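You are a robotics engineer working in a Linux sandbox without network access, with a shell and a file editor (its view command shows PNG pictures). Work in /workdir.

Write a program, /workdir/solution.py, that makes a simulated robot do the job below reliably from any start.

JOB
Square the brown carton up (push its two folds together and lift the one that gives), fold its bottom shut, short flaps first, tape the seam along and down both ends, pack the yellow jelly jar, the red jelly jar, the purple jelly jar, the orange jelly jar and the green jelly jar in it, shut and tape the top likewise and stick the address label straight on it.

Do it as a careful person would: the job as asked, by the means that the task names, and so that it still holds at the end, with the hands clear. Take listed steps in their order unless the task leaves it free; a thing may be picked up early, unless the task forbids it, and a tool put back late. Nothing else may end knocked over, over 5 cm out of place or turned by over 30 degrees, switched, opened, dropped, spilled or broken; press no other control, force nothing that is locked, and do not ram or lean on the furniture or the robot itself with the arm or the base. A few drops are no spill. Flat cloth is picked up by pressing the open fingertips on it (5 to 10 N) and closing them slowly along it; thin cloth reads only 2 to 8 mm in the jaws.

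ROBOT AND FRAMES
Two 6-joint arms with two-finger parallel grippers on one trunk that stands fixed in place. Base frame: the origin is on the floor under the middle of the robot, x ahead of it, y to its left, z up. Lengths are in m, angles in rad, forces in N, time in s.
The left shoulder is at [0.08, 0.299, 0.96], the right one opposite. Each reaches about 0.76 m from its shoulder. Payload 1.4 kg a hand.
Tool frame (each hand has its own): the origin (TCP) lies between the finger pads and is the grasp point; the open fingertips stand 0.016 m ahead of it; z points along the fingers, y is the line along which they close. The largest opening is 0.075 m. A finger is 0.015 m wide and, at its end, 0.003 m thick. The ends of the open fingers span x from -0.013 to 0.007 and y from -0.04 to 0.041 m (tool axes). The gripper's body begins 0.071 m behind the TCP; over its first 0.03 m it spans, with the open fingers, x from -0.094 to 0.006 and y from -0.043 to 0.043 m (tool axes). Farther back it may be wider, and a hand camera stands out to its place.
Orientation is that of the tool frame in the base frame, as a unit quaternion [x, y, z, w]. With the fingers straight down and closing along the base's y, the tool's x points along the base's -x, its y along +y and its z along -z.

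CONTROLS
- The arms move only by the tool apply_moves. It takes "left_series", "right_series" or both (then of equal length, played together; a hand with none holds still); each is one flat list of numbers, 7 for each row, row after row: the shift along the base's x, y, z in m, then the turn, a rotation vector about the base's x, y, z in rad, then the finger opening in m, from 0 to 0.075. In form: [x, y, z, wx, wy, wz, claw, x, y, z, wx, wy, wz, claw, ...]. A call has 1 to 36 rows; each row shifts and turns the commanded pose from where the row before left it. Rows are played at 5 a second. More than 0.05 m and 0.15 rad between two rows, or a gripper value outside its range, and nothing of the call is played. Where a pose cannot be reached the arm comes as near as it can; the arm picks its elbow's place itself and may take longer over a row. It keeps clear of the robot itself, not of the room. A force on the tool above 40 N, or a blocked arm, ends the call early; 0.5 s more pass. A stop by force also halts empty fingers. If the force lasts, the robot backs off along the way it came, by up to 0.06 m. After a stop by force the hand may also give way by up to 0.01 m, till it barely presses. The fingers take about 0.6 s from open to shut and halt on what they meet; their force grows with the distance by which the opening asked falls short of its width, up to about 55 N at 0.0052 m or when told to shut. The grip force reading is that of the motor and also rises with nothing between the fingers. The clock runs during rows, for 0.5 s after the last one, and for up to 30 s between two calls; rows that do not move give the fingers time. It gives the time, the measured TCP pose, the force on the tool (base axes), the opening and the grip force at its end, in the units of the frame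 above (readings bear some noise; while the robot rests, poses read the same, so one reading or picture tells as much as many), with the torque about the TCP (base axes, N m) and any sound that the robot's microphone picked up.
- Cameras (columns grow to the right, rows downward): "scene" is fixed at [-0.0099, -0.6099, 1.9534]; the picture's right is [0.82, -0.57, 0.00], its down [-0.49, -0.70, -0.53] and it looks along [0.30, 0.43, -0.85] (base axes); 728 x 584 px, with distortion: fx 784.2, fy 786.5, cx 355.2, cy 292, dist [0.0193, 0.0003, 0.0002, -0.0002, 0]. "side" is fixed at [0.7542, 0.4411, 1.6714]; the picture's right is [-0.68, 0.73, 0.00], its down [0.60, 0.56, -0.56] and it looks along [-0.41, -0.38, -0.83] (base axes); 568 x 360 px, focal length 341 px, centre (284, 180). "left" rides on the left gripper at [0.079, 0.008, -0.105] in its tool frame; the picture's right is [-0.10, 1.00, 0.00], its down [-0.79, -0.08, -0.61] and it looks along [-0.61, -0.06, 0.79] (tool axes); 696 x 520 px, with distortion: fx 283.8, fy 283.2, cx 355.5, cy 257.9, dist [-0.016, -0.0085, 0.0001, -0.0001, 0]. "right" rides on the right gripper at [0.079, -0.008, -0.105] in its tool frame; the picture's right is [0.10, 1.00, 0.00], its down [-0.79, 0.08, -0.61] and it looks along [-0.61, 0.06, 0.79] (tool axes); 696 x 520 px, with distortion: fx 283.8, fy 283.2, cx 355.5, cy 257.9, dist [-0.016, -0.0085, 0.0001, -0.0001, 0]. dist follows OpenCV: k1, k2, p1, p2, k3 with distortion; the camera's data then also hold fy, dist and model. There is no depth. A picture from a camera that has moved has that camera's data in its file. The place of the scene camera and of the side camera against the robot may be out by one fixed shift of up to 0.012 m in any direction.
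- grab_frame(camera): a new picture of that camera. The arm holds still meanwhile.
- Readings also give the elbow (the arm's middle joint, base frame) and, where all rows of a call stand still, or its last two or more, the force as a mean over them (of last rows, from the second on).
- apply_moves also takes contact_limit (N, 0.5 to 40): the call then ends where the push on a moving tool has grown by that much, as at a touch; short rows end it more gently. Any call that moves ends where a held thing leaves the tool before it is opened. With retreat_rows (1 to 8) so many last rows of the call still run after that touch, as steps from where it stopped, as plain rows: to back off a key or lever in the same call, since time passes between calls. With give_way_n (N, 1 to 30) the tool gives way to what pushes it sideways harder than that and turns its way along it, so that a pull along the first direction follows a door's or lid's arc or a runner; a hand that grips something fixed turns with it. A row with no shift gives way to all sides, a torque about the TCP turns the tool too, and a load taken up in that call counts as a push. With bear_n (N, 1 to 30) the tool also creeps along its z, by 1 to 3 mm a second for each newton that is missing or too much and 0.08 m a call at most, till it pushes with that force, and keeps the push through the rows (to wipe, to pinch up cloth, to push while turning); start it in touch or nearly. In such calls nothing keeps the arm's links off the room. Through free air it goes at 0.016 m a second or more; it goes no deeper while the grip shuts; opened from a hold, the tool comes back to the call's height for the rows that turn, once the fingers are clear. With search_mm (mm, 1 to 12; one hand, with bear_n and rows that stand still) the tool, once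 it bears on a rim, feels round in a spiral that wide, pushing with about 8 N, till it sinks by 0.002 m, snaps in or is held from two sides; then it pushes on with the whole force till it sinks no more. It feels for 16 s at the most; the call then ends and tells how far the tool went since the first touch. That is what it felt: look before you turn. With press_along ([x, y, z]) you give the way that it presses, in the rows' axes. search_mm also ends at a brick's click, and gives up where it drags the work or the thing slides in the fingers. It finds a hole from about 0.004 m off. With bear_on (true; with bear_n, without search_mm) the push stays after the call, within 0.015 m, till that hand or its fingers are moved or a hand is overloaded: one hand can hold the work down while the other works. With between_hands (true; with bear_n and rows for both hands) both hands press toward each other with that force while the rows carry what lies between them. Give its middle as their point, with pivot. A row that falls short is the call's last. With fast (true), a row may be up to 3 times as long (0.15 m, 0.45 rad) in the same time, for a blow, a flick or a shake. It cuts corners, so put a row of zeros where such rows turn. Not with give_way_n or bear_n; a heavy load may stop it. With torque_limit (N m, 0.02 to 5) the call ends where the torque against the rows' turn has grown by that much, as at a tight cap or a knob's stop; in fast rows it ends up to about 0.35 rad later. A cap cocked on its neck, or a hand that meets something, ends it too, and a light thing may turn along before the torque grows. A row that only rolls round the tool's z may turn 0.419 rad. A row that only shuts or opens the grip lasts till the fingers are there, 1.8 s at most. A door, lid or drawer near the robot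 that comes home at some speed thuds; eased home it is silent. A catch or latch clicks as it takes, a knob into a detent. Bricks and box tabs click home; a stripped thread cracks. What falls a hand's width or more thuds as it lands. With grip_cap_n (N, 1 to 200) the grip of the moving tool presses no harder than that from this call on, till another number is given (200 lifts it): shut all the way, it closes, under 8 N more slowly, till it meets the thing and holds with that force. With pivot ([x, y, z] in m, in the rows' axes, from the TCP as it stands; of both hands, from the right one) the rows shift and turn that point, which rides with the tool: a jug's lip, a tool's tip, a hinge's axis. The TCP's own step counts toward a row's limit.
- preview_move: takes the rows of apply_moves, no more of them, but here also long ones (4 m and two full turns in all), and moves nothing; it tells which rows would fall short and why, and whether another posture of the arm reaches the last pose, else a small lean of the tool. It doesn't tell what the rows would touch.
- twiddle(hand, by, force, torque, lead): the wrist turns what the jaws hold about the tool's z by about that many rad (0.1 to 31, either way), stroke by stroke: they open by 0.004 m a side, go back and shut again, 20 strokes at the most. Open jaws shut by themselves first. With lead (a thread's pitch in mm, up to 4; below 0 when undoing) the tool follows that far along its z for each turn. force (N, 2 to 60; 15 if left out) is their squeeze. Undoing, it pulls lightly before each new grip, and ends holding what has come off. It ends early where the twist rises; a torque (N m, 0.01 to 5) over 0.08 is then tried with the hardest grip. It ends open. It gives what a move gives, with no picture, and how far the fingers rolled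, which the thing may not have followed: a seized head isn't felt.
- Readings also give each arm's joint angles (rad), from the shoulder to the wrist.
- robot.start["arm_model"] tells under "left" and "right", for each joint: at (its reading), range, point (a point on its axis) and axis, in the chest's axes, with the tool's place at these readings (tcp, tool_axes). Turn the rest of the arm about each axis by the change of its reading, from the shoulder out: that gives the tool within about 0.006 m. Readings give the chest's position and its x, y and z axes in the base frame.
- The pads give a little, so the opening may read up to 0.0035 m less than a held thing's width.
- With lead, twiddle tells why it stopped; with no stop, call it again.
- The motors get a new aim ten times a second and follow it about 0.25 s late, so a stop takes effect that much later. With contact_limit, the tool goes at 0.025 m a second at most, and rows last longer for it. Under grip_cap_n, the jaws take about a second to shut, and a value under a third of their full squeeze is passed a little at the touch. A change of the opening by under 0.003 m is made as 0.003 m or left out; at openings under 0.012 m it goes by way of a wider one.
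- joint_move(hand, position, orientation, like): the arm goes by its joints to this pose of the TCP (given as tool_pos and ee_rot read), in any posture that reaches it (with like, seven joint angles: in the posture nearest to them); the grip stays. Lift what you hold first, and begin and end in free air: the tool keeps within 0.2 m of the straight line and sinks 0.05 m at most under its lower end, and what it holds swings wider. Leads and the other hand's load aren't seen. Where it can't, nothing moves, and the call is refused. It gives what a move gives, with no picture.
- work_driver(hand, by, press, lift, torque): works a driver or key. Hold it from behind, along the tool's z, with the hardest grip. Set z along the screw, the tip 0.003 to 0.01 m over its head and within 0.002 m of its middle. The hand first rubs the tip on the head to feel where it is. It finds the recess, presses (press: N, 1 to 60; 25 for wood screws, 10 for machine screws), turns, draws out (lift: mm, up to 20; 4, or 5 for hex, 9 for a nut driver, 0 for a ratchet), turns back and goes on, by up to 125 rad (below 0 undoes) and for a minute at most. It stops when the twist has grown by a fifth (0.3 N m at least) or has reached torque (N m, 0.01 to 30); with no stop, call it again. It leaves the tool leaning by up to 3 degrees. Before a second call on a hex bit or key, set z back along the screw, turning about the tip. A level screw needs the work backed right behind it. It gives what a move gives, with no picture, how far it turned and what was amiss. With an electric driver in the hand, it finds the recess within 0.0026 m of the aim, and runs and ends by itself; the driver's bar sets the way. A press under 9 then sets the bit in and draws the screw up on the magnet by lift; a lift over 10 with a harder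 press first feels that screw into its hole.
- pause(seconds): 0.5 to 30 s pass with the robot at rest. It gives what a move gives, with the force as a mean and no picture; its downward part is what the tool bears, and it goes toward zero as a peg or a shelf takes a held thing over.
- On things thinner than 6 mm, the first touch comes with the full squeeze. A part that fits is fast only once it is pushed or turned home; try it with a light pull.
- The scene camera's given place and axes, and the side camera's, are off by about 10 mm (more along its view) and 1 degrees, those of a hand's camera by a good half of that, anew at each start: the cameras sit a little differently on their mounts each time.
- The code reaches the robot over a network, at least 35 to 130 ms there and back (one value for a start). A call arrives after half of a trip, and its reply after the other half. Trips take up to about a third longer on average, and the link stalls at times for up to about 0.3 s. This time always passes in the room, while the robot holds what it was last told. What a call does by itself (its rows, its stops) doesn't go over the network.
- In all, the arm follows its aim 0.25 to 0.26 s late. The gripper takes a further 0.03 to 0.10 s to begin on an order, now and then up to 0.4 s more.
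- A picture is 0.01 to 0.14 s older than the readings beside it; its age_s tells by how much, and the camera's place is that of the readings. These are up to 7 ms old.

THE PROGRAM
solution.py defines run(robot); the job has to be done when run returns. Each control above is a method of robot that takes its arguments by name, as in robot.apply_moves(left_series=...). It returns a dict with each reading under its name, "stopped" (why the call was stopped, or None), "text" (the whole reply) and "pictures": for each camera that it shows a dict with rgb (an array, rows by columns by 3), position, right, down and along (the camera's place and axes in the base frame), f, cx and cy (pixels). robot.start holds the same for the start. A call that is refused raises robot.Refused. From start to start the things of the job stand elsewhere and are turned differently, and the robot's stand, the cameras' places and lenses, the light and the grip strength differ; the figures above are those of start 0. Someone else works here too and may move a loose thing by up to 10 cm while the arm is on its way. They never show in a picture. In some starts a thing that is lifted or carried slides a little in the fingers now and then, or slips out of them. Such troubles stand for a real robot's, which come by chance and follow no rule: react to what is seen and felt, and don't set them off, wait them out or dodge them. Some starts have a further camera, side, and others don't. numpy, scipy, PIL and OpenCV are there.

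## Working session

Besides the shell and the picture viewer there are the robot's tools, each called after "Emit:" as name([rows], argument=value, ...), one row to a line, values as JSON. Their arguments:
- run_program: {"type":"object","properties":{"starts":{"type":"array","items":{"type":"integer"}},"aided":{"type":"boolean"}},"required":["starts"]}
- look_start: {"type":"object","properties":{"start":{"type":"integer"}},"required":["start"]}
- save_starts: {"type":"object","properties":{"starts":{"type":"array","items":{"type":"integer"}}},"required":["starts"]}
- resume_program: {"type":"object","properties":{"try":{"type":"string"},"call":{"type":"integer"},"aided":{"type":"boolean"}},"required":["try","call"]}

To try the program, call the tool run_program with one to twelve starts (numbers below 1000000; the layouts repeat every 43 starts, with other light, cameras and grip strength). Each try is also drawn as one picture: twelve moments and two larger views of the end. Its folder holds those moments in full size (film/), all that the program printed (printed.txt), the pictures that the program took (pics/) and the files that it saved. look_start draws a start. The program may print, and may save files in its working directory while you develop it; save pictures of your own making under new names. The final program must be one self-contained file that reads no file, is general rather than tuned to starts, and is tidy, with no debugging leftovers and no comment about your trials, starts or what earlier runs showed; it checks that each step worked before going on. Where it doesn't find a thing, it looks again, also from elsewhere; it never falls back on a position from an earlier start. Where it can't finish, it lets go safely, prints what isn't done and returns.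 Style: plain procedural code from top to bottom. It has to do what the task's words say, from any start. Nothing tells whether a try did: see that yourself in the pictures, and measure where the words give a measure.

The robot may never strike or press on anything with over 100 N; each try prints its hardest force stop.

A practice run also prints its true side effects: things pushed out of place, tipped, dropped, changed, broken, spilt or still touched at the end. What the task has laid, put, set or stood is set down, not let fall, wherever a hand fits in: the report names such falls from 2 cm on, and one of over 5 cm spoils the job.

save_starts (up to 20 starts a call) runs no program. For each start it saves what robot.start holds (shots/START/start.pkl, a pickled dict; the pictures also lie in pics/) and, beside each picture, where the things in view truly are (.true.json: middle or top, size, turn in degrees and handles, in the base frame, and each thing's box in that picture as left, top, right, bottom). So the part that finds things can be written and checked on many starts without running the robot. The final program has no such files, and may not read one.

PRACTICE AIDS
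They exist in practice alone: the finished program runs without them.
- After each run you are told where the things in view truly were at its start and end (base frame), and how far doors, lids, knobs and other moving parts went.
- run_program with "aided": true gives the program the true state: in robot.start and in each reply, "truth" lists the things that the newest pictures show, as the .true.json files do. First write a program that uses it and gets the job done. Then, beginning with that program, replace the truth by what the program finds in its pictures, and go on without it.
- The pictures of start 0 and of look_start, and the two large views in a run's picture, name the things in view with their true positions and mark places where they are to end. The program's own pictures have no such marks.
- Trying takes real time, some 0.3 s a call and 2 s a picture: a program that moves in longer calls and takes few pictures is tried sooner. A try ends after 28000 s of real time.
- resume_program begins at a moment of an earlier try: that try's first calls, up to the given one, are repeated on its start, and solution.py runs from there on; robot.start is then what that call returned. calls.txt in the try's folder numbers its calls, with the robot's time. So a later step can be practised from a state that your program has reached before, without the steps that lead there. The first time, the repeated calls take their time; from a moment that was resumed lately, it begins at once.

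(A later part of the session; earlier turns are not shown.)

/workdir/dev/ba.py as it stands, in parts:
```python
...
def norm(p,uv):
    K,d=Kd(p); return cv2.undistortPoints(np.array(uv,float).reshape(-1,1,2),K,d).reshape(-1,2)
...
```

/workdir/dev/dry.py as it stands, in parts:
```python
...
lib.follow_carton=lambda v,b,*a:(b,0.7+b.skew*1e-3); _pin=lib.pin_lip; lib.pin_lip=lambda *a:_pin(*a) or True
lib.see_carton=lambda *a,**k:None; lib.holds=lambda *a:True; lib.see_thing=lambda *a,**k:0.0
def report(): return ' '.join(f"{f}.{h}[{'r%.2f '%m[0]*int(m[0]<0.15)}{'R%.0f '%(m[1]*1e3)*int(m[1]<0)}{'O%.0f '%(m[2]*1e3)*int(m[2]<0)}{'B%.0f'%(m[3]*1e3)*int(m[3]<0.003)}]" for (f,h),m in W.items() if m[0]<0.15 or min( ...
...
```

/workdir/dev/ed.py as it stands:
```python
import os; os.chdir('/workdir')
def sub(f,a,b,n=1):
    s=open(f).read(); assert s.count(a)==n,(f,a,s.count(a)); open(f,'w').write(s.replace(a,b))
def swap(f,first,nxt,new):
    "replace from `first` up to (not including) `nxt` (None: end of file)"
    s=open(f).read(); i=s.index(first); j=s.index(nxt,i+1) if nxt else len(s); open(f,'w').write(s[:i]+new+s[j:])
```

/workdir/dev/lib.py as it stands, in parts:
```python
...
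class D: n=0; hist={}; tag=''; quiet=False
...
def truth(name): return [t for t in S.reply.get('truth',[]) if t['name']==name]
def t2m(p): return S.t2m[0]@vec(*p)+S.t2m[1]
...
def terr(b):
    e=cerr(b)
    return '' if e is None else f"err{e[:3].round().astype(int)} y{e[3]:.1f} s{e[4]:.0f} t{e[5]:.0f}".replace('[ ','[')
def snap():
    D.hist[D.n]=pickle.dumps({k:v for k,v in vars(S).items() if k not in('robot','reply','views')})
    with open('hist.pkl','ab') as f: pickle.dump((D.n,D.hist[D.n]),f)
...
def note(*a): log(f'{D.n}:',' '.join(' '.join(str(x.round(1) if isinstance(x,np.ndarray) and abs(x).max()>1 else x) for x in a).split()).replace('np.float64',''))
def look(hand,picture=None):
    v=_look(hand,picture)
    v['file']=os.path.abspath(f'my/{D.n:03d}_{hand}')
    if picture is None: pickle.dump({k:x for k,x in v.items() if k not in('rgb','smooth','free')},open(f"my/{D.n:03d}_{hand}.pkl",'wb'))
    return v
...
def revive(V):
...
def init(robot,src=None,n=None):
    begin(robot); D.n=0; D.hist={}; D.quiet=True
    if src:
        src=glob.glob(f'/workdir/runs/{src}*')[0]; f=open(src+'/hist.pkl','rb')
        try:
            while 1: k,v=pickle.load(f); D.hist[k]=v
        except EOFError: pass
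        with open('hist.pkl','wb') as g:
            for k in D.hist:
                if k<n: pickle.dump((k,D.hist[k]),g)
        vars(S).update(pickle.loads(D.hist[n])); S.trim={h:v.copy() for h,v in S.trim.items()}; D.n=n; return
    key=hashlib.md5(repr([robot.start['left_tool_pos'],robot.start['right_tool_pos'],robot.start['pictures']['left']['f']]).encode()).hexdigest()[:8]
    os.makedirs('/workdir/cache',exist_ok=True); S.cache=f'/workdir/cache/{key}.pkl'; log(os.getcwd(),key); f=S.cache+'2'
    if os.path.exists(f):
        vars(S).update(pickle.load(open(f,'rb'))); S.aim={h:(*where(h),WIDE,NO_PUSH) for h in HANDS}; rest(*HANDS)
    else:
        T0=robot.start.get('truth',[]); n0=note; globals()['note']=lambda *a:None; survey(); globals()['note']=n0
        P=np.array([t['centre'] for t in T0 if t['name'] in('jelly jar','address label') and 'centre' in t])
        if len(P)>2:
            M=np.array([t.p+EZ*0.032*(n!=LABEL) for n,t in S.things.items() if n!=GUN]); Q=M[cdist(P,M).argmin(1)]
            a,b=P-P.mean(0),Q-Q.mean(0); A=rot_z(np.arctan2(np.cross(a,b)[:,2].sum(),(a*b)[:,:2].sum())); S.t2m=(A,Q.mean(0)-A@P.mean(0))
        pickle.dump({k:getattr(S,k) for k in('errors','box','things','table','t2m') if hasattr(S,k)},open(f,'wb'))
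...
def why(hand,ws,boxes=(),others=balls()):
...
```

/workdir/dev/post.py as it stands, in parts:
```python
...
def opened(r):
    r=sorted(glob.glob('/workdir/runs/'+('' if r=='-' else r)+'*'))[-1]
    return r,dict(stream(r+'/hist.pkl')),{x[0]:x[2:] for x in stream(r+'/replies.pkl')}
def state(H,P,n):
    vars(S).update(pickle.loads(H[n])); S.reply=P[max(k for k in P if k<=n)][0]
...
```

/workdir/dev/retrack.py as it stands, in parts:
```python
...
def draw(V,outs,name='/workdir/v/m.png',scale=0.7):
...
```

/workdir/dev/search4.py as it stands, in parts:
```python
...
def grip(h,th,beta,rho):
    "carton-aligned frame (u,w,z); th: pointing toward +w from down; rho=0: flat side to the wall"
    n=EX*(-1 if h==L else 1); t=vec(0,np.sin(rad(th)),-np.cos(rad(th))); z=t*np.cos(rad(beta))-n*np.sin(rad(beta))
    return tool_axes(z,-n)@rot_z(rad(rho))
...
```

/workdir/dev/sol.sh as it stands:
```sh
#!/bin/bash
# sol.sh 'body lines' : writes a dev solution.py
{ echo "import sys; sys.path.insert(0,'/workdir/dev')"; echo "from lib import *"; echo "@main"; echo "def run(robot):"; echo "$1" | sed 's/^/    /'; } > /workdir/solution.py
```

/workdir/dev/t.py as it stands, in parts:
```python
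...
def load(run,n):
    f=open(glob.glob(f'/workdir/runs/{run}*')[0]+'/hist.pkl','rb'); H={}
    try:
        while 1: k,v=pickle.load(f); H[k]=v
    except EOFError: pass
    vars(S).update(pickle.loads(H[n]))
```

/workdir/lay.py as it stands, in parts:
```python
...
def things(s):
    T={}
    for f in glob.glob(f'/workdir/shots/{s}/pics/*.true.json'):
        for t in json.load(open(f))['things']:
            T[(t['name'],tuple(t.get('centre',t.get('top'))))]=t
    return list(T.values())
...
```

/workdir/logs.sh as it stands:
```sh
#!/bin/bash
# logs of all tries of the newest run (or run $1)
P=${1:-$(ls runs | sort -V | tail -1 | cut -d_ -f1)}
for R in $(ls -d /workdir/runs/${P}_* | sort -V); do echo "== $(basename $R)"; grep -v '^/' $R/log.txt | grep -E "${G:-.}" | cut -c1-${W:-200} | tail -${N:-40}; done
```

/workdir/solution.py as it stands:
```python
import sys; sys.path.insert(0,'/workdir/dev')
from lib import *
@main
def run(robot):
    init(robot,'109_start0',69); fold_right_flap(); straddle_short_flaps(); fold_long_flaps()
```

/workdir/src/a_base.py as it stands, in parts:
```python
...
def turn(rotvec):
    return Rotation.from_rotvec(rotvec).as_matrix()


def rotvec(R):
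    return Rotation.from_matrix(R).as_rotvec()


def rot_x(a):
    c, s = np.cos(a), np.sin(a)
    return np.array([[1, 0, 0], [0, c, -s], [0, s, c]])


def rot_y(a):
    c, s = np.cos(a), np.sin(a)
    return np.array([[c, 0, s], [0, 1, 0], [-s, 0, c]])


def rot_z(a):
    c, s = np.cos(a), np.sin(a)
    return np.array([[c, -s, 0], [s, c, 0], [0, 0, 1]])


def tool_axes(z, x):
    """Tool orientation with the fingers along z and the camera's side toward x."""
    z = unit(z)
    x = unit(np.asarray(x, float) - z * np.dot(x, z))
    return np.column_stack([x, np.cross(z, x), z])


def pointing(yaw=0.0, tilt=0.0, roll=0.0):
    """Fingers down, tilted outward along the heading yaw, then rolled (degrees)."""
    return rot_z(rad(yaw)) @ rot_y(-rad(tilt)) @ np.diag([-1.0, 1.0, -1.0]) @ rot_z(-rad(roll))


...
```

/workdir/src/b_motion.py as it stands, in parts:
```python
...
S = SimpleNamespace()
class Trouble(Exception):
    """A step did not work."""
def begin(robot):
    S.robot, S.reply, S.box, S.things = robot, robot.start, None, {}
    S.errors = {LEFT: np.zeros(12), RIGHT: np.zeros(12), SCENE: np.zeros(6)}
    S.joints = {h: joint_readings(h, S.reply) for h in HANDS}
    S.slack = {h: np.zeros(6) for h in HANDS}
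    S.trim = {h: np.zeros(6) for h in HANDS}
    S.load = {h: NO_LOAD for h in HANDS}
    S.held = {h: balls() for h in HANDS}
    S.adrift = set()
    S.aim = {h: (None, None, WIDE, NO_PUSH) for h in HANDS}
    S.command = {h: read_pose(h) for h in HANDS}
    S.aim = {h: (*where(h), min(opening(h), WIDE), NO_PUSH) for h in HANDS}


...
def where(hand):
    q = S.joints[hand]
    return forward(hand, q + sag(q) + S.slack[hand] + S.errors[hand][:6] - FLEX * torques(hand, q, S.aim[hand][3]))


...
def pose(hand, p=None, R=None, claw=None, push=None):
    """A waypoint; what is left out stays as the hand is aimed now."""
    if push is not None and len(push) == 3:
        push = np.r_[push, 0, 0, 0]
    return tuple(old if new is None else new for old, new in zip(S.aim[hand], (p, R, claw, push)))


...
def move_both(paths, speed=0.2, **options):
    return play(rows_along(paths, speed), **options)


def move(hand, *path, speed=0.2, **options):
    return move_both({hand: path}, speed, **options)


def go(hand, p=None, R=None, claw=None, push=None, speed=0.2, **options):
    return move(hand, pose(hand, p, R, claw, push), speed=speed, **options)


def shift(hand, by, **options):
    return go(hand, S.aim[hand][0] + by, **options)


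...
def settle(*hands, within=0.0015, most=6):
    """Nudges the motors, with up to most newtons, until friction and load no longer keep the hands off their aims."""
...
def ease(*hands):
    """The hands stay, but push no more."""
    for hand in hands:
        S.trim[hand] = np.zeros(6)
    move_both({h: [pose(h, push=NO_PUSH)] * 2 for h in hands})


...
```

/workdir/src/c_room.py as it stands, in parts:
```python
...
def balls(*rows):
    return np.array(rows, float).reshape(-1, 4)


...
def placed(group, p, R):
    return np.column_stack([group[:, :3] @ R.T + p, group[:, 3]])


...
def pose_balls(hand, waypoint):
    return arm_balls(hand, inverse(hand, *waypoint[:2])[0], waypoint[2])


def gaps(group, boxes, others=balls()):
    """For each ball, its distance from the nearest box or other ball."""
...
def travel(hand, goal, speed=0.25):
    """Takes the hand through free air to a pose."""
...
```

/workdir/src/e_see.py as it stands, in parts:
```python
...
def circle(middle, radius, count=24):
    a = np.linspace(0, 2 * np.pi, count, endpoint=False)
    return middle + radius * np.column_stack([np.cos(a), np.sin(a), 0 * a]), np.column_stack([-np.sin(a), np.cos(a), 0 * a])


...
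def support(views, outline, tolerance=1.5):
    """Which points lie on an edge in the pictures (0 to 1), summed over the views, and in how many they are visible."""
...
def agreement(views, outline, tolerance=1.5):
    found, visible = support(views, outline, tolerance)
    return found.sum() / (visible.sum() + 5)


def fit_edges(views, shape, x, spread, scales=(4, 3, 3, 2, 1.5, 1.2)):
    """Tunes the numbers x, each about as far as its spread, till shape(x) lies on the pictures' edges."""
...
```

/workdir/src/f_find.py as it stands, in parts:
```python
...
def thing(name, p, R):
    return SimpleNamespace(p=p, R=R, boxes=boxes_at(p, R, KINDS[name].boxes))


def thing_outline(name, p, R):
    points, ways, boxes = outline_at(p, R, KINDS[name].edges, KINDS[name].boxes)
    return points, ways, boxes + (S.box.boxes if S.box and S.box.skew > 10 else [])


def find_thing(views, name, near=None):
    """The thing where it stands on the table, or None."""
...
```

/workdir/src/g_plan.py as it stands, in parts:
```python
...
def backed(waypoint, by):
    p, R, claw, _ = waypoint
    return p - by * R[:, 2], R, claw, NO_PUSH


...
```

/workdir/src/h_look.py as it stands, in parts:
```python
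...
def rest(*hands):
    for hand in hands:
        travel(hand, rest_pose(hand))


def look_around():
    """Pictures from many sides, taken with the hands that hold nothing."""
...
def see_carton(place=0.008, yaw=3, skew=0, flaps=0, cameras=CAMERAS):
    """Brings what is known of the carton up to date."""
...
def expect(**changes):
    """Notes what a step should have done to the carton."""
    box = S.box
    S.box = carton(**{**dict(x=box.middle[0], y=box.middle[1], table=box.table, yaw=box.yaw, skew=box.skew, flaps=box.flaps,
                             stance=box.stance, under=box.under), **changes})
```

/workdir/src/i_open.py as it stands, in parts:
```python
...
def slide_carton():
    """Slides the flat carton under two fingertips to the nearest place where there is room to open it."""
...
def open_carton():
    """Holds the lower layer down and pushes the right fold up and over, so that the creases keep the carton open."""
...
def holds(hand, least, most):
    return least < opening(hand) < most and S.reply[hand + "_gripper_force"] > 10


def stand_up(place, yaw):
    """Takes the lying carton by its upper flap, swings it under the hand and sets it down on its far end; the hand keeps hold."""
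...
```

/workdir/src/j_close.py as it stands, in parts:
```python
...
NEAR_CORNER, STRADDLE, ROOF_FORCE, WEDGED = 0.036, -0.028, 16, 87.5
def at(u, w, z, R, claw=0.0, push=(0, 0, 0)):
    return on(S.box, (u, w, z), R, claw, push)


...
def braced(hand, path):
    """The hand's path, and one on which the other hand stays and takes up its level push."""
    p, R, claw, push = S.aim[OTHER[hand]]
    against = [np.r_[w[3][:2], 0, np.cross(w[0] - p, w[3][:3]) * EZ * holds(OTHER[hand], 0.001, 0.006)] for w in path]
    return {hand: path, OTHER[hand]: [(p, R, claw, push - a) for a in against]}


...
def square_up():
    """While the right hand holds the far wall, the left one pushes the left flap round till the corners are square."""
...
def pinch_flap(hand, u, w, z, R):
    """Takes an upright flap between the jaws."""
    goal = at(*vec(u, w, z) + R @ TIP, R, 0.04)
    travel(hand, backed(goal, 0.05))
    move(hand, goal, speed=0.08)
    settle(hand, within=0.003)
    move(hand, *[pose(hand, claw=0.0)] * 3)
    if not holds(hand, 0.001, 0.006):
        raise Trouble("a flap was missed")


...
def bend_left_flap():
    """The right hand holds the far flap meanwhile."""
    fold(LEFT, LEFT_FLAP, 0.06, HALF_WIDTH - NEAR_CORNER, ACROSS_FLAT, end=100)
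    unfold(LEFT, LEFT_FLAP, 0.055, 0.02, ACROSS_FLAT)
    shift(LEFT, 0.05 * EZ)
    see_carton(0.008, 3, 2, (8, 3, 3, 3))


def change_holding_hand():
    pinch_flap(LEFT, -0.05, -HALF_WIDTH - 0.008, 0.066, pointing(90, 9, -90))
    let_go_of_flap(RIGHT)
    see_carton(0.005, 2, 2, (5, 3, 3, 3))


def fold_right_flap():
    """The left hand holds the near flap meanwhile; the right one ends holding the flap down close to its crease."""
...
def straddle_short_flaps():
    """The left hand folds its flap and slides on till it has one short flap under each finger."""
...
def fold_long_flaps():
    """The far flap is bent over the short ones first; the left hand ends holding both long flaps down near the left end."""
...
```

```bash
cd /workdir && cat > src/k_carry.py <<'E'


# ---------------------------------------------------------------- carrying things

GUN_BALLS = np.vstack([balls(*[(x, 0.025, 0, 0.017) for x in (-0.275, -0.25, -0.225, -0.2, -0.175)], (-0.035, 0.02, 0, 0.028),
                             (0, 0, 0.015, 0.013), (0, 0, -0.015, 0.013), (-0.005, 0.045, 0, 0.026)),
                       np.c_[circle(ROLL, 0.028, 6)[0], [0.028] * 6]])
BODIES = {GUN: (GUN_BALLS, 3.7, vec(-0.115, 0.04, 0)), LABEL: (balls(), 0.0, 0 * EZ),
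          **{name: (balls((0, 0, 0.024, 0.025), (0, 0, 0.042, 0.025)), 1.2, 0.03 * EZ) for name in JARS}}


def hold(hand, name, p, R):
    """Notes how a thing lies in the hand."""
    place, axes = where(hand)
    S.grip[hand] = grip = SimpleNamespace(name=name, p=(p - place) @ axes, R=axes.T @ R)
    shape, weight, middle = BODIES[name]
    S.held[hand], S.load[hand] = placed(shape, grip.p, grip.R), (weight, grip.p + grip.R @ middle)
    S.things.pop(name, None)


def unhold(hand):
    S.grip[hand], S.held[hand], S.load[hand] = None, balls(), NO_LOAD


def held_pose(hand):
    p, R = where(hand)
    return p + R @ S.grip[hand].p, R @ S.grip[hand].R


def bring(hand, p, R, push=0 * EZ):
    """The waypoint that puts the held thing at this pose, where it pushes with its origin."""
    axes = R @ S.grip[hand].R.T
    place = p - axes @ S.grip[hand].p
    return place, axes, S.aim[hand][2], np.r_[push, np.cross(p - place - axes @ TIP, push)]


def see_held(hand, cameras=CAMERAS):
    """Corrects how the thing lies in the hand; it may have turned or slid between the pads."""
    name, (p, R), (place, axes), body = S.grip[hand].name, held_pose(hand), where(hand), S.held[hand]
    S.held[hand] = balls()
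    views = [look(camera) for camera in cameras]
    S.held[hand] = body

    def slid(x):
        Q = turn(axes @ x[3:])
        return place + axes @ x[:3] + Q @ (p - place), Q @ R

    def fit(angle):
        x, score = fit_edges(views, lambda v: thing_outline(name, *slid(v)), [0, 0, 0, 0, angle, 0], (0.004, 0.0015, 0.004, 0.01, 0.04, 0.015))
        return x, score - 0.15 * abs(x[4])

    x, score = max(map(fit, rad([0, -4, 4, -9, 9, -16, 16])), key=lambda f: f[1])
    note("held", round(score, 2), x[:3] * 1000, np.degrees(x[3:]), "before", herr(name, p, R), "after", herr(name, *slid(x)))
    if score > 0.4:
        hold(hand, name, *slid(x))


def see_thing(name, hand):
    """Looks at a thing from close by; tells how far it is from where it was thought to be."""
    old = S.things[name]
    found = find_thing([look(hand), look(SCENE)], name, old.p) or find_thing(look_around(), name)
    if not found:
        raise Trouble(f"the {name} is not to be seen")
    S.things[name] = found
    note("thing", name, herr(name, found.p, found.R))
    return np.linalg.norm(found.p - old.p) + 0.15 * np.linalg.norm(rotvec(found.R @ old.R.T))


def approach(hand, name, grip_on, back):
    """Brings the open hand before a thing, which may have been moved meanwhile, and gives the pose for gripping it."""
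    for _ in range(4):
        travel(hand, backed(grip_on(S.things[name]), back))
        before = S.aim[hand][0]
        if see_thing(name, hand) < 0.015 and S.aim[hand][0] is before:
            return grip_on(S.things[name])
    raise Trouble(f"the {name} does not keep its place")


def close(hand):
    move(hand, *[pose(hand, claw=0.0)] * 3)
E
cat > src/l_tape.py <<'E'


# ---------------------------------------------------------------- taping

GUN_GRIPS = {RIGHT: (vec(-0.197, 0.024, 0.003), pointing(0, 30)), LEFT: (vec(-0.24, 0.024, 0.005), tool_axes(rot_y(rad(10)) @ EZ, EX))}
HANDOVER_AXES = rot_z(rad(8)) @ rot_y(rad(5)) @ rot_x(rad(90))
HANDOVER = vec(0.39, -0.03, 1.07) - HANDOVER_AXES @ (-0.22, 0.024, 0), HANDOVER_AXES
ROLLER, LEG, TAPE_FORCE = 0.011, 0.042, 5.5
END = {RIGHT: 1.0, LEFT: -1.0}


def gun_grip(hand, p, R, claw):
    return p + R @ GUN_GRIPS[hand][0], R @ GUN_GRIPS[hand][1], claw, NO_PUSH


def holds_gun(hand):
    return holds(hand, 0.015, 0.03)


def take_gun():
    goal = approach(RIGHT, GUN, lambda gun: gun_grip(RIGHT, gun.p, gun.R, 0.055), 0.06)
    S.gun_place = gun = S.things[GUN]
    move(RIGHT, backed(goal, 0.04), goal, speed=0.06)
    settle(RIGHT)
    close(RIGHT)
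    if not holds_gun(RIGHT):
        raise Trouble("the tape gun was missed")
    hold(RIGHT, GUN, gun.p, gun.R)
    move(RIGHT, bring(RIGHT, gun.p + 0.02 * EZ, gun.R), bring(RIGHT, gun.p + 0.09 * EZ, gun.R), speed=0.1)


def put_gun_back():
    p, R = S.gun_place.p, S.gun_place.R
    travel(RIGHT, bring(RIGHT, p + 0.07 * EZ, R))
    see_held(RIGHT)
    move(RIGHT, bring(RIGHT, p + 0.012 * EZ, R), speed=0.08)
    settle(RIGHT)
    move(RIGHT, bring(RIGHT, p - 0.002 * EZ, R), speed=0.03)
    unhold(RIGHT)
    move(RIGHT, *[S.aim[RIGHT]] * 2, *[pose(RIGHT, claw=0.05)] * 3)
    S.things[GUN] = thing(GUN, p, R)
    move(RIGHT, backed(S.aim[RIGHT], 0.07), speed=0.1)


def hand_over(giver):
    taker = OTHER[giver]
    travel(giver, bring(giver, *HANDOVER))
    travel(taker, backed(gun_grip(taker, *HANDOVER, 0.06), 0.07))
    see_held(giver)
    p, R = held_pose(giver)
    move(taker, gun_grip(taker, p, R, 0.06), speed=0.08)
    settle(taker)
    close(taker)
    if not holds_gun(taker):
        raise Trouble("the tape gun was missed")
    hold(taker, GUN, *held_pose(giver))
    unhold(giver)
    move_both({taker: [S.aim[taker]] * 5, giver: [S.aim[giver]] * 2 + [pose(giver, claw=0.06)] * 3})
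    move(giver, backed(S.aim[giver], 0.08), speed=0.1)


def roller(hand, along, z, lean, w=0.0, push=(0, 0)):
    """The roller on the seam, at this distance from the middle toward the hand's end; the handle leans back by lean from upright."""
    out = END[hand] * EX
    ahead = -(out * np.sin(rad(lean)) + EZ * np.cos(rad(lean)))
    axes = np.column_stack([ahead, np.cross(np.cross(out, EZ), ahead), np.cross(out, EZ)])
    return bring(hand, S.box.middle + S.box.axes @ (along * out + (0, w, z)), S.box.axes @ axes, S.box.axes @ (push[0] * out + push[1] * EZ))


def roll(hand, *path, speed=0.04):
    """Rolls while the other hand keeps the carton from sliding; tells if tape was heard coming off."""
    if move_both(braced(hand, path), speed) or not holds_gun(hand):
        raise Trouble("the tape gun was stopped")
    note("roll", ((held_pose(hand)[0] - S.box.middle) @ S.box.axes * 1000).round(), herr(GUN, *held_pose(hand)), terr(S.box), S.reply.get("heard", ""))
    return "rip" in str(S.reply.get("heard"))


def tape_end_wall(hand, lean):
    """Lays tape up the end wall; tells the roller's place across the seam at which it took."""
    wall = HALF_LENGTH + CARD + ROLLER
    for w in (0, -0.007, 0.007, -0.014, 0.014):
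        move(hand, roller(hand, wall + 0.012, -LEG, lean, w), speed=0.06)
        settle(hand, within=0.001, most=4)
        roll(hand, roller(hand, wall - 0.006, -LEG, lean, w), speed=0.03)
        started = roll(hand, *[roller(hand, wall, z, lean, w, (-TAPE_FORCE, 0)) for z in (-LEG, -LEG + 0.012)], speed=0.02)
        if started:
            roll(hand, *[roller(hand, wall, z, lean, w, (-f, 0)) for z, f in ((-0.014, TAPE_FORCE), (-0.006, 3), (-0.003, 0))], speed=0.025)
            return w
        roll(hand, roller(hand, wall + 0.012, -LEG + 0.012, lean, w))
    raise Trouble("the tape did not stick")


def lay_strip(hand, stop, lean):
    """One strip, up the end wall and along the seam to stop."""
    w, top = tape_end_wall(hand, lean), CARD + ROLLER
    roll(hand, *[roller(hand, *place, lean, w) for place in ((0.128, 0.012), (0.116, 0.027), (0.094, 0.027), (0.094, top - 0.008))], speed=0.05)
    laid = [roll(hand, roller(hand, along, top - 0.003, lean + 3, w, (0, -TAPE_FORCE)), speed=0.03) for along in np.linspace(0.094, stop, 5)]
    roll(hand, roller(hand, stop, top - 0.003, lean + 12, w, (0, -2)), roller(hand, stop, top + 0.015, lean + 16, w), speed=0.03)
    roll(hand, roller(hand, stop + 0.02, 0.06, lean + 14, w), roller(hand, stop + 0.05, 0.12, lean + 12, w), speed=0.08)
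    if not all(laid[2:]):
        raise Trouble("the tape did not stick along the seam")


def hover(hand, lean):
    travel(hand, roller(hand, 0.16, 0.0, lean))
    move(hand, roller(hand, 0.15, -LEG, lean), speed=0.1)
    see_held(hand)


def press_top(hand, u, R):
    """Open fingertips on both sides of the seam keep the carton in place."""
    travel(hand, at(u, 0, 0.05, R, 0.04))
    see_carton(0.005, 2)
    move(hand, at(u, 0, 0.012, R, 0.04), at(u, 0, 0.001, R, 0.04), speed=0.05)
    go(hand, push=-ROOF_FORCE * EZ)


def lift_off(hand):
    ease(hand)
    shift(hand, 0.06 * EZ, speed=0.08)


def tape_seam():
    """The left hand holds the flaps down at first. Each hand lays a strip from its end; the two overlap in the middle."""
    take_gun()
    hover(RIGHT, 28)
    see_carton(0.003, 1)
    lay_strip(RIGHT, 0.01, 28)
    lift_off(LEFT)
    rest(LEFT)
    hand_over(RIGHT)
    hover(LEFT, 25)
    press_top(RIGHT, 0.075, pointing(180, 35))
    lay_strip(LEFT, -0.035, 25)
    lift_off(RIGHT)
    rest(RIGHT)
    hand_over(LEFT)
    rest(LEFT)
    put_gun_back()
E
python3 - <<'E'
import sys; sys.path.insert(0,'/workdir/dev')
from ed import *
sub('src/b_motion.py',"    S.held = {h: balls() for h in HANDS}\n","    S.held = {h: balls() for h in HANDS}\n    S.grip = {h: None for h in HANDS}\n")
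sub('src/j_close.py',"    move(hand, *[pose(hand, claw=0.0)] * 3)\n","    close(hand)\n")
sub('dev/lib.py','def snap():','''def herr(name,p,R):
    "model minus truth (mm, thing axes)"
    if not hasattr(S,'t2m'): return ''
    f=lambda x:str((x*1000).round().astype(int)).replace('[ ','[')
    if name==GUN:
        t=truth('red tape gun')
        if not t or 'handles' not in t[0]: return ''
        a,b=(vec(-.14,.045,0)-(t2m(t[0]['centre'])-p)@R),(vec(-.233,.025,0)-(t2m(t[0]['handles'][0])-p)@R)
        return 'h'+f(b)+'r'+f(b+(a-b)*2.5)
    t=truth('address label' if name==LABEL else 'jelly jar'); c=p+R@vec(0,0,0.0325*(name!=LABEL))
    return f(min(((c-t2m(x['centre']))@R for x in t if 'centre' in x),key=np.linalg.norm,default=0*EZ))
def snap():''')
sub('dev/lib.py',"S.trim={h:v.copy() for h,v in S.trim.items()}; D.n=n; return","S.trim={h:v.copy() for h,v in S.trim.items()}; D.n=n; S.grip=getattr(S,'grip',{h:None for h in HANDS}); return")
sub('dev/dry.py',"lib.see_thing=lambda *a,**k:0.0","lib.see_thing=lambda *a,**k:0.0; lib.see_held=lambda *a,**k:None")
E
dev/sol.sh "init(robot,'113_start0',157); tape_seam()" && python3 dev/dry.py
```

```text
end 157 132
travel.r[r0.06 R-21 ] close.r[O-18 B-14] hover.r[r0.13 R-19 ] tape_end_wall.r[R-10 ] roll.r[r0.10 R-3 O-6 ] roll.l[O-6 ] lift_off.l[r0.12 ] travel.l[r0.14 ] hand_over.l[O-18 ] close.l[O-16 ] hand_over.r[O-18 ]
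```

```bash
cd /workdir && cat > /tmp/a.py <<'E'
import sys; sys.path.insert(0,'/workdir/dev')
from post import *
r,H,P=opened('113_start0'); state(H,P,157); S.grip={}
def ing(h):
    p,R=GUN_GRIPS[h]; S.grip[h]=SimpleNamespace(name=GUN,p=-p@R,R=R.T); S.held[h]=placed(GUN_BALLS,-p@R,R.T)
ing(RIGHT); ing(LEFT)
for under in (0,90):
  for x,y,yaw in ((0.425,0.02,-128),(0.44,0.02,-128),(0.425,0.02,-120),(0.44,0.0,-120),(0.44,0.04,-128),(0.455,0.02,-128)):
    expect(x=x,y=y,yaw=yaw,under=under)
    print(under,x,y,yaw)
    for h,lean,stop in ((RIGHT,28,0.01),(LEFT,25,-0.035)):
        print('   ',why(h,[roller(h,0.16,0,lean),roller(h,0.137,-LEG,lean),roller(h,0.116,0.027,lean),roller(h,stop,0.03,lean+16),roller(h,stop+0.05,0.12,lean+12)]))
print(len(pose_balls(RIGHT,S.aim[RIGHT])),len(UPPER_BALLS),len(FORE_BALLS),len(WRIST_BALLS),len(PALM_BALLS),len(FINGER_BALLS))
E
python3 /tmp/a.py
```

```text
0 0.425 0.02 -128
    r0.06j3 R-21#21 | r0.32j3 R-7#21 | r0.10j3 R5#7 | r0.38j4 R15#6 | r0.11j3 R8#7
    r0.69j4 | r0.73j4 | r0.76j4 | r0.89j4 | r0.66jS
0 0.44 0.02 -128
    r0.19j3 R-6#21 | r0.44j3 R7#8 | r0.22j3 R14#7 | r0.39j4 | r0.24j3 R17#7
    r0.61jS | r0.73j4 | r0.69jS | r0.88j4 | r0.58jS
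0 0.425 0.02 -120
    r0.49j4 R8#21 | r0.49j4 R7#8 | r0.49j4 R9#8 | r0.49j4 | r0.49j4 R10#8
    r0.79j4 | r0.84j4 | r0.88j4 | r1.01j2 | r0.87jS
0 0.44 0.0 -120
    r0.33j5 | r0.34j5 | r0.35j5 | r0.39j5 | r0.37j5
    r0.85j4 | r0.89j4 | r0.94j4 | r1.08j2 | r0.79jS
0 0.44 0.04 -128
    r0.15j3 R-6#21 | r0.39j3 R8#21 | r0.16j3 R12#6 | r0.39j4 | r0.18j3 R17#6
    r0.58jS | r0.69j4 | r0.67jS | r0.83j4 | r0.58jS
0 0.455 0.02 -128
    r0.32j3 R7#8 | r0.45j4 R19#8 | r0.33j3 | r0.41j4 | r0.37j3
    r0.51jS | r0.73j4 | r0.59jS | r0.88j4 | r0.50jS
90 0.425 0.02 -128
    r0.38j3 R-21#21 | r0.46j4 T20#54 R-7#21 | r0.40j3 R6#21 | r0.38j4 R16#6 | r0.39j4 R8#7
    r0.69j4 | r0.73j4 | r0.76j4 | r0.89j4 | r0.82j4
90 0.44 0.02 -128
    r0.46j4 R-6#21 | r0.45j4 T20#54 R7#8 | r0.45j4 R16#7 | r0.39j4 | r0.40j4 R17#7
    r0.70j4 | r0.73j4 | r0.77j4 | r0.88j4 | r0.82j4
90 0.425 0.02 -120
    r0.44j2 R8#21 | r0.38j2 T20#54 R7#8 | r0.49j4 R9#8 | r0.49j4 | r0.49j4 R10#8
    r0.79j4 | r0.84j4 | r0.88j4 | r0.81j2 | r0.96j4
90 0.44 0.0 -120
    r0.33j5 | r0.29j2 T20#54 | r0.35j5 | r0.39j5 | r0.37j5
    r0.85j4 | r0.89j4 | r0.94j4 | r0.88j2 | r1.02j4
90 0.44 0.04 -128
    r0.46j3 R-6#21 | r0.46j4 T20#54 R4#6 | r0.46j4 R9#6 | r0.39j4 R18#5 | r0.40j4 R14#6
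    r0.65j4 | r0.69j4 | r0.72j4 | r0.83j4 | r0.77j4
90 0.455 0.02 -128
    r0.45j4 R7#8 | r0.45j4 T20#54 R19#8 | r0.46j4 | r0.41j4 | r0.42j4
    r0.70j4 | r0.73j4 | r0.77j4 | r0.88j4 | r0.82j4
61 4 4 4 14 10
```

```bash
cd /workdir && for pose in "(0.425,0.02),-128" "(0.43,0.015),-122" "(0.425,0.01),-118" "(0.44,0.01),-122" "(0.43,0.03),-120" "(0.43,-0.01),-122"; do dev/sol.sh "init(robot); open_carton(); stand_up($pose); square_up(); bend_left_flap(); change_holding_hand(); fold_right_flap(); straddle_short_flaps(); fold_long_flaps(); tape_seam()"; echo "$pose"; python3 dev/dry.py; done
```

```text
(0.425,0.02),-128
  !reserve right -0.02 [ 1.29 -0.2   2.15  1.56 -1.13 -0.64]
end 0 334
travel.l[r0.12 ] travel.r[r-0.02 R-21 ] close.l[O-17 ] let_go_of_flap.r[r0.12 ] close.r[O-17 B-14] hover.r[r0.05 R-19 ] tape_end_wall.r[R-11 ] roll.r[r0.02 R-3 O-7 ] roll.l[O-7 ] lift_off.l[r0.10 ] hand_over.l[O-18 ] hand_over.r[O-18 ]
(0.43,0.015),-122
end 0 331
travel.l[r0.11 ] close.l[O-17 ] let_go_of_flap.r[r0.12 ] let_go_of_flap.l[r0.15 ] close.r[O-17 B-14] roll.r[O-7 ] roll.l[O-7 ] lift_off.l[r0.09 ] hand_over.l[O-18 ] hand_over.r[O-18 ]
(0.425,0.01),-118
end 0 330
travel.l[r0.11 ] travel.r[r0.15 ] close.l[O-17 ] let_go_of_flap.r[r0.11 ] let_go_of_flap.l[r0.14 ] close.r[O-17 B-14] roll.r[O-7 ] roll.l[O-7 ] lift_off.l[r0.09 ] hand_over.l[O-18 ] hand_over.r[O-18 ]
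(0.44,0.01),-122
end 0 329
travel.l[r0.06 ] close.l[O-17 ] let_go_of_flap.r[r0.14 ] let_go_of_flap.l[r0.13 ] close.r[O-17 B-14] roll.r[O-7 ] roll.l[O-7 ] lift_off.l[r0.03 ] hand_over.l[O-18 ] hand_over.r[O-18 ]
(0.43,0.03),-120
end 0 330
travel.l[r0.13 ] close.l[O-17 ] close.r[O-17 B-14] roll.r[O-7 ] roll.l[O-7 ] lift_off.l[r0.12 ] hand_over.l[O-18 ] hand_over.r[O-18 ]
(0.43,-0.01),-122
end 0 333
travel.l[r0.04 ] travel.r[r0.10 ] close.l[O-17 ] let_go_of_flap.r[r0.07 ] let_go_of_flap.l[r0.12 ] close.r[O-17 B-14] roll.r[O-7 ] roll.l[O-7 ] lift_off.l[r0.01 ] hand_over.l[O-18 ] hand_over.r[O-18 ]
```

```bash
cd /workdir && cat > /tmp/a.py <<'E'
import sys; sys.path.insert(0,'/workdir/dev')
from post import *
r,H,P=opened('113_start0'); state(H,P,157); S.grip={}
def ing(h):
    p,R=GUN_GRIPS[h]; S.grip[h]=SimpleNamespace(name=GUN,p=-p@R,R=R.T); S.held[h]=placed(GUN_BALLS,-p@R,R.T)
expect(x=0.43,y=0.03,yaw=-120)
for h,lean,stops,hold_ in ((RIGHT,28,(0.03,0.02,0.01,0),at(-0.065,-0.004,0.004,pointing(90,8,-90),0.036)),(LEFT,25,(-0.015,-0.025,-0.035,-0.045),at(0.075,0,0.004,pointing(180,35),0.04)),(LEFT,25,(-0.015,-0.025,-0.035,-0.045),at(0.08,0,0.004,pointing(180,55),0.04))):
    S.held={x:balls() for x in HANDS}; ing(h); o=pose_balls(OTHER[h],hold_)
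    print(h,why(h,[roller(h,s,0.012,lean+3) for s in stops],others=o))
    g=pose_balls(h,roller(h,stops[2],0.012,lean+3)); print(gaps(o,[],g).argmin(), why(OTHER[h],[hold_]))
E
python3 /tmp/a.py
```

```text
right r0.50j4 | r0.50j4 O16#51 | r0.50j4 O8#51 | r0.50j4 O2#51
35 r0.42j3
left r1.08j2 | r1.07j2 | r1.06j2 O30#51 | r1.05j2 O22#51
39 r1.04j3
left r1.08j2 | r1.07j2 | r1.06j2 | r1.05j2
36 r0.78j2
```

```bash
cd /workdir && python3 - <<'E'
import sys; sys.path.insert(0,'/workdir/dev')
from ed import *
f='src/l_tape.py'
sub(f,'lay_strip(RIGHT, 0.01, 28)','lay_strip(RIGHT, 0.022, 28)')
sub(f,'press_top(RIGHT, 0.075, pointing(180, 35))','press_top(RIGHT, 0.085, pointing(180, 45))')
sub(f,'lay_strip(LEFT, -0.035, 25)','lay_strip(LEFT, -0.045, 25)')
E
cat > dev/steps.sh <<'E'
OPEN="for _ in range(4):
    slide_carton(); open_carton()
    if S.box.skew>25: break
stand_up((0.43,0.03),-120); square_up()"
SHUT="bend_left_flap(); change_holding_hand(); fold_right_flap(); straddle_short_flaps(); fold_long_flaps()"
E
. dev/steps.sh; dev/sol.sh "init(robot)
$OPEN
$SHUT
tape_seam()" && python3 dev/dry.py
```

```text
end 0 329
travel.l[r0.13 ] close.l[O-17 ] close.r[O-17 B-14] lift_off.l[r0.12 ] hand_over.l[O-18 ] hand_over.r[O-18 ]
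```

Emit:
run_program(starts=[17], aided=true)

```text
start 17: the program ran to its end; ended at 344 s after 209 calls; force stops 0; side effects: pc carton back bottom is still touched; pc carton front bottom is still touched; pc gun is still touched; picture: runs/114_start17/film.png
truly, at the start (base frame, m): brown carton middle [0.445, 0.085, 0.742], turned -90.0 degrees; jelly jar middle [0.331, 0.439, 0.772], turned 65.0 degrees; brown carton inside top [0.4, 0.085, 0.818], turned -90.0 degrees; jelly jar middle [0.409, 0.342, 0.772], turned -115.0 degrees; jelly jar middle [0.426, 0.441, 0.772], turned -154.0 degrees; jelly jar middle [0.51, -0.43, 0.772], turned -110.0 degrees; jelly jar middle [0.369, -0.496, 0.772], turned 27.0 degrees; address label middle [0.54, 0.305, 0.815], turned -90.0 degrees; red tape gun middle [0.489, -0.303, 0.769], turned 5.0 degrees; parcel twine middle [0.61, -0.49, 0.778], turned -90.0 degrees; brown carton right bottom flap middle [0.36, -0.1, 0.744], turned to -0.0 degrees (shut 90.0, open 0.0); gift tag box middle [0.57, 0.535, 0.755], turned -82.0 degrees; brown carton right wall middle [0.445, -0.1, 0.744], turned to 2.0 degrees (shut 90.0, open 0.0); brown carton back bottom flap middle [0.356, -0.065, 0.751], turned to 0.0 degrees (shut 90.0, open 0.0); brown carton back wall middle [0.445, -0.065, 0.751], turned to 178.0 degrees (shut 90.0, open 0.0); label feeder middle [0.566, 0.305, 0.777], turned -90.0 degrees
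truly, at the end (base frame, m): brown carton middle [0.301, -0.007, 0.866], turned -105.0 degrees; jelly jar middle [0.331, 0.439, 0.772], turned 65.0 degrees; brown carton inside top [0.375, -0.027, 0.911], turned -105.0 degrees; jelly jar middle [0.409, 0.342, 0.772], turned -115.0 degrees; jelly jar middle [0.426, 0.441, 0.772], turned -154.0 degrees; jelly jar middle [0.51, -0.43, 0.772], turned -110.0 degrees; jelly jar middle [0.369, -0.496, 0.772], turned 27.0 degrees; address label middle [0.54, 0.305, 0.815], turned -90.0 degrees; brown carton front bottom flap middle [0.337, -0.017, 0.917], turned to 90.3 degrees (shut 90.0, open 0.0); brown carton back bottom flap middle [0.414, -0.031, 0.919], turned to 87.7 degrees (shut 90.0, open 0.0); brown carton left bottom flap middle [0.396, 0.047, 0.913], turned to 90.0 degrees (shut 90.0, open 0.0); red tape gun middle [0.311, -0.214, 0.996], turned 16.0 degrees; brown carton right bottom flap middle [0.355, -0.095, 0.913], turned to 90.0 degrees (shut 90.0, open 0.0); brown carton back wall middle [0.451, -0.04, 0.866], turned to 87.6 degrees (shut 90.0, open 0.0); brown carton left wall middle [0.404, 0.084, 0.866], turned to 92.4 degrees (shut 90.0, open 0.0); brown carton right wall middle [0.347, -0.132, 0.866], turned to 92.4 degrees (shut 90.0, open 0.0)
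truly, parts that move: brown carton right bottom flap turns from 90 (shut) to 0 (open) degrees: -0 at the start, -1.3 to 111.2 on the way, 90 at the end; brown carton right wall turns from 90 (shut) to 0 (open) degrees: 2 at the start, 2 to 92.7 on the way, 92.4 at the end; brown carton back bottom flap turns from 90 (shut) to 0 (open) degrees: 0 at the start, -8.2 to 90.3 on the way, 87.7 at the end; brown carton back wall turns from 90 (shut) to 0 (open) degrees: 178 at the start, 70.2 to 178 on the way, 87.6 at the end; brown carton left bottom flap turns from 90 (shut) to 0 (open) degrees: 0 at the start, -0.1 to 101.8 on the way, 90 at the end; brown carton front bottom flap turns from 90 (shut) to 0 (open) degrees: 0 at the start, -8.9 to 90.3 on the way, 90.3 at the end; brown carton left wall turns from 90 (shut) to 0 (open) degrees: 2 at the start, 2 to 109.8 on the way, 92.4 at the end; brown carton left top flap turns from 90 (shut) to 0 (open) degrees: 0 at the start, -0.6 to 0 on the way, -0.5 at the end
```

```bash
cd /workdir && N=75 W=170 ./logs.sh
```

```text
== 114_start17
2: slide ((0.0), (0.0), 0) 1.3
7: see 0.64 (0.404,0.022) t2 y-88 s2 [0 0 0 0] | err[1 1 0] y0.2 s0 t0
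12: lip 14.455367386559391 [-70.3 89. 6.7]
16: see 0.64 (0.409,0.022) t-1 y-89 s2 [0 0 0 0] | err[1 0 -1] y0.7 s0 t0
21: fold [ -67.7 -116.5 94.6] [-2.6 -8.5 3. ] fb2
22: fold [-65.6 50.3 142.2] [-1.4 -1.7 0. ]
29: see 0.69 (0.408,0.041) t0 y-89 s44 [ 0 -1 0 -2] | err[3 0 0] y0.5 s-0 t0 rw44
29: see 0.32 (0.406,0.025) t-3 y-90 s2 [ 3 -2 0 0] | err[19 -52 3] y-0.4 s-43 t0 rw44
32: see 0.67 (0.408,0.042) t1 y-89 s44 [ 2 -1 0 -2] | err[2 1 1] y0.5 s-0 t0 rw44
35: flap 0.0026 56.1
41: see 0.59 (0.463,0.063) t0 y-120 s57 [2 4 1 0] | err[-1 1 0] y1.0 s1 t91 rw56
48: fold 0 [-55.7 35. -11.4] lb102
53: see 0.54 (0.432,0.038) t-0 y-120 s86 [60 1 -1 -1] | err[1 1 0] y0.6 s-0 t90 lb58 rw86
63: see 0.58 (0.432,0.031) t-0 y-120 s81 [52 1 -8 -2] | err[2 2 1] y-0.5 s-0 t89 fb-8 lb52 rw81
69: fold 1 [ 47.2 -34.7 -6.9] fb-9 lb52 rb101 rw87
75: fold 1 [68.6 9.9 -2.5] fb-9 lb52 rb100 rw87
82: see 0.63 (0.435,0.039) t0 y-119 s87 [ 51 101 -1 -1] | err[2 2 2] y-0.2 s-1 t90 lb52 rb101 rw87
87: fold 0 [-18.7 -28.9 6.7] lb91 rb111 rw87
99: see 0.61 (0.434,0.039) t0 y-119 s87 [100 98 0 -2] | err[2 1 2] y-0.2 s-1 t90 lb100 rb97 rw87
116: fold 2 [ 2.3 -17.7 3. ] bb45 fb90 lb90 rb90 rw89
124: see 0.51 (0.441,0.033) t-0 y-121 s87 [90 90 93 28] | err[0 -2 1] y1.4 s-2 t90 bb31 fb90 ft-5 lb90 rb90 rw89
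134: fold 3 [68.8 17.7 5.8] bb90 fb90 lb90 rb90 rw89
140: see 0.51 (0.437,0.034) t-0 y-121 s87 [90 90 49 91] | err[1 2 1] y1.1 s-2 t90 bb90 fb53 lb90 rb90 rw89
146: fold 2 [-64.9 -2.3 4.5] bb90 fb90 lb90 rb90 rw89
151: see 0.53 (0.437,0.035) t-0 y-120 s87 [90 90 93 90] | err[0 1 1] y1.8 s-2 t90 bb85 fb90 lb90 rb90 rw89
154: tape gun 0.69 0.68
154: thing tape gun h[-1 -4 -1]r[-2 -2 -1]
163: held 0.52 [ 1. -0.2 3.6] [ 0.3 -7.3 0.2] before h[1 -3 -5]r[0 10 4] after h[ 1 -3 -14]r[3 9 25]
166: see 0.60 (0.437,0.035) t-0 y-120 s87 [90 90 93 90] | err[0 0 2] y2.3 s-2 t90 bb85 fb90 lb90 rb90
171: roll [131. -0. -50.] h[ 5 -3 -15]r[7 6 28] err[0 0 2] y2.3 s-2 t90
172: roll [131. -6. -43.] h[ 8 -1 -13]r[12 8 30] err[0 0 2] y2.3 s-2 t90
173: roll [137. 0. -30.] h[ 4 -3 -15]r[6 3 29] err[0 0 2] y2.3 s-2 t90
180: roll [131. -5. -49.] h[ 5 -2 -14]r[8 7 29] err[0 0 2] y2.3 s-2 t90
181: roll [131. -13. -43.] h[ 8 0 -14]r[12 9 30] err[0 0 2] y2.3 s-2 t90
182: roll [140. -9. -35.] h[ 5 -3 -13]r[6 2 29] err[-10 1 2] y2.3 s-2 t90
189: roll [140. 9. -54.] h[ 7 -2 -13]r[9 5 31] err[-10 1 2] y2.3 s-2 t90
190: roll [143. 3. -49.] h[ 8 1 -12]r[13 5 32] err[-14 1 2] y2.3 s-6 t90
191: roll [151. 10. -39.] h[ 6 0 -13]r[11 -1 33] err[-28 -1 2] y1.3 s-6 t90
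198: roll [150. -16. -61.] h[13 -1 -12]r[17 -1 36] err[-28 -1 2] y1.3 s-6 t90
199: roll [141. -24. -51.] h[15 3 -14]r[23 -8 41] err[-27 0 2] y1.3 s-6 t90
200: roll [148. -18. -42.] h[11 0 -15]r[18 -11 38] err[-35 0 2] y0.3 s-6 t90
207: roll [153. 15. -64.] h[ 6 3 -13]r[13 -9 35] err[-36 -1 2] y0.3 s-6 t90
208: roll [159. 14. -57.] h[ 7 6 -13]r[16 -9 36] err[-50 13 2] y-10.7 s-6 t90
209: roll [165. 21. -45.] h[ 5 4 -13]r[15 -10 35] err[-65 20 2] y-16.7 s-6 t90
FAIL Trouble('the tape did not stick') tape_end_wall:90 < lay_strip:95 < tape_seam:128 < run:11 < run:122
end 209 344
```

```bash
cd /workdir && cat > /tmp/a.py <<'E'
import sys; sys.path.insert(0,'/workdir/dev')
from retrack import *
def load(r,ns):
    V=[]
    for n in ns:
        f=glob.glob(f'{r}/my/{n:03d}_*.png')[0][:-4]; v=pickle.load(open(f+'.pkl','rb')); v['rgb']=np.array(Image.open(f+'.png')); V.append(v)
    return revive(V)
r,H,P=opened('114_start17'); state(H,P,160); a=thing_outline(GUN,*held_pose(RIGHT)); state(H,P,164); b=thing_outline(GUN,*held_pose(RIGHT))
V=load(r,(161,162,163)); print([(round(agreement([v],a),2),round(agreement([v],b),2),support([v],a)[1].sum()) for v in V]); draw(V[1:],[a,b],scale=1.0)
E
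python3 /tmp/a.py; python3 dev/post.py 114_start17 155 173 | cut -c1-170
```

```text
[(np.float64(0.0), np.float64(0.0), np.float64(0.0)), (np.float64(0.26), np.float64(0.32), np.float64(39.0)), (np.float64(0.43), np.float64(0.59), np.float64(88.0))]
155 take_gun L[-64 -2 5] e[0 -1 -2] r0 F[1 0 16] o36 R[292 196 -161] e[2 -2 0] r0 F[0 -2 1] o55 | err[0 1 1] y1.8 s-2 t90 bb85 fb90 lb90 rb90
156 settle R[291 198 -161] e[1 0 0] r0 F[1 -1 0] o55 | err[0 1 1] y1.8 s-2 t90 bb85 fb90 lb90 rb90
157 close R[289 200 -161] e[-1 2 0] r0 F[0 0 1] o22 | err[0 1 1] y1.8 s-2 t90 bb85 fb90 lb90 rb90
158 take_gun R[290 197 -77] e[2 -3 -7] r1 F[-1 0 -6] o22 | err[0 1 1] y1.8 s-2 t90 bb85 fb90 lb90 rb90
159 travel R[266 11 151] e[-3 1 -2] r1 F[-2 -1 -4] o22 | err[0 1 1] y1.8 s-2 t90 bb85 fb90 lb90 rb90
160 hover R[257 10 110] e[-2 0 -1] r1 F[1 1 -5] o22 | err[0 1 1] y1.8 s-2 t90 bb85 fb90 lb90 rb90
167 tape_end_wal R[245 9 109] e[-1 1 -5] r1 F[1 1 -4] o22 | err[0 0 2] y2.3 s-2 t90 bb85 fb90 lb90 rb90
168 settle R[245 7 113] e[-1 0 0] r1 F[1 1 -4] o22 | err[0 0 2] y2.3 s-2 t90 bb85 fb90 lb90 rb90
169 settle | err[0 0 2] y2.3 s-2 t90 bb85 fb90 lb90 rb90
170 settle R[247 7 113] e[0 0 0] r0 F[1 0 -5] o22 | err[0 0 2] y2.3 s-2 t90 bb85 fb90 lb90 rb90
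171 roll R[234 6 110] e[6 -1 -4] r2 F[3 1 -4] o22 | err[0 0 2] y2.3 s-2 t90 bb85 fb90 lb90 rb90
172 roll L[-64 0 5] e[0 -1 -2] r1 F[-4 -1 15] o36 R[235 6 115] e[1 -2 -10] r2 F[8 2 -6] o22 | err[0 0 2] y2.3 s-2 t90 bb85 fb90 lb90 rb90
173 roll R[245 7 127] e[-1 -1 1] r1 F[3 3 -5] o22 | err[0 0 2] y2.3 s-2 t90 bb85 fb90 lb90 rb90
```

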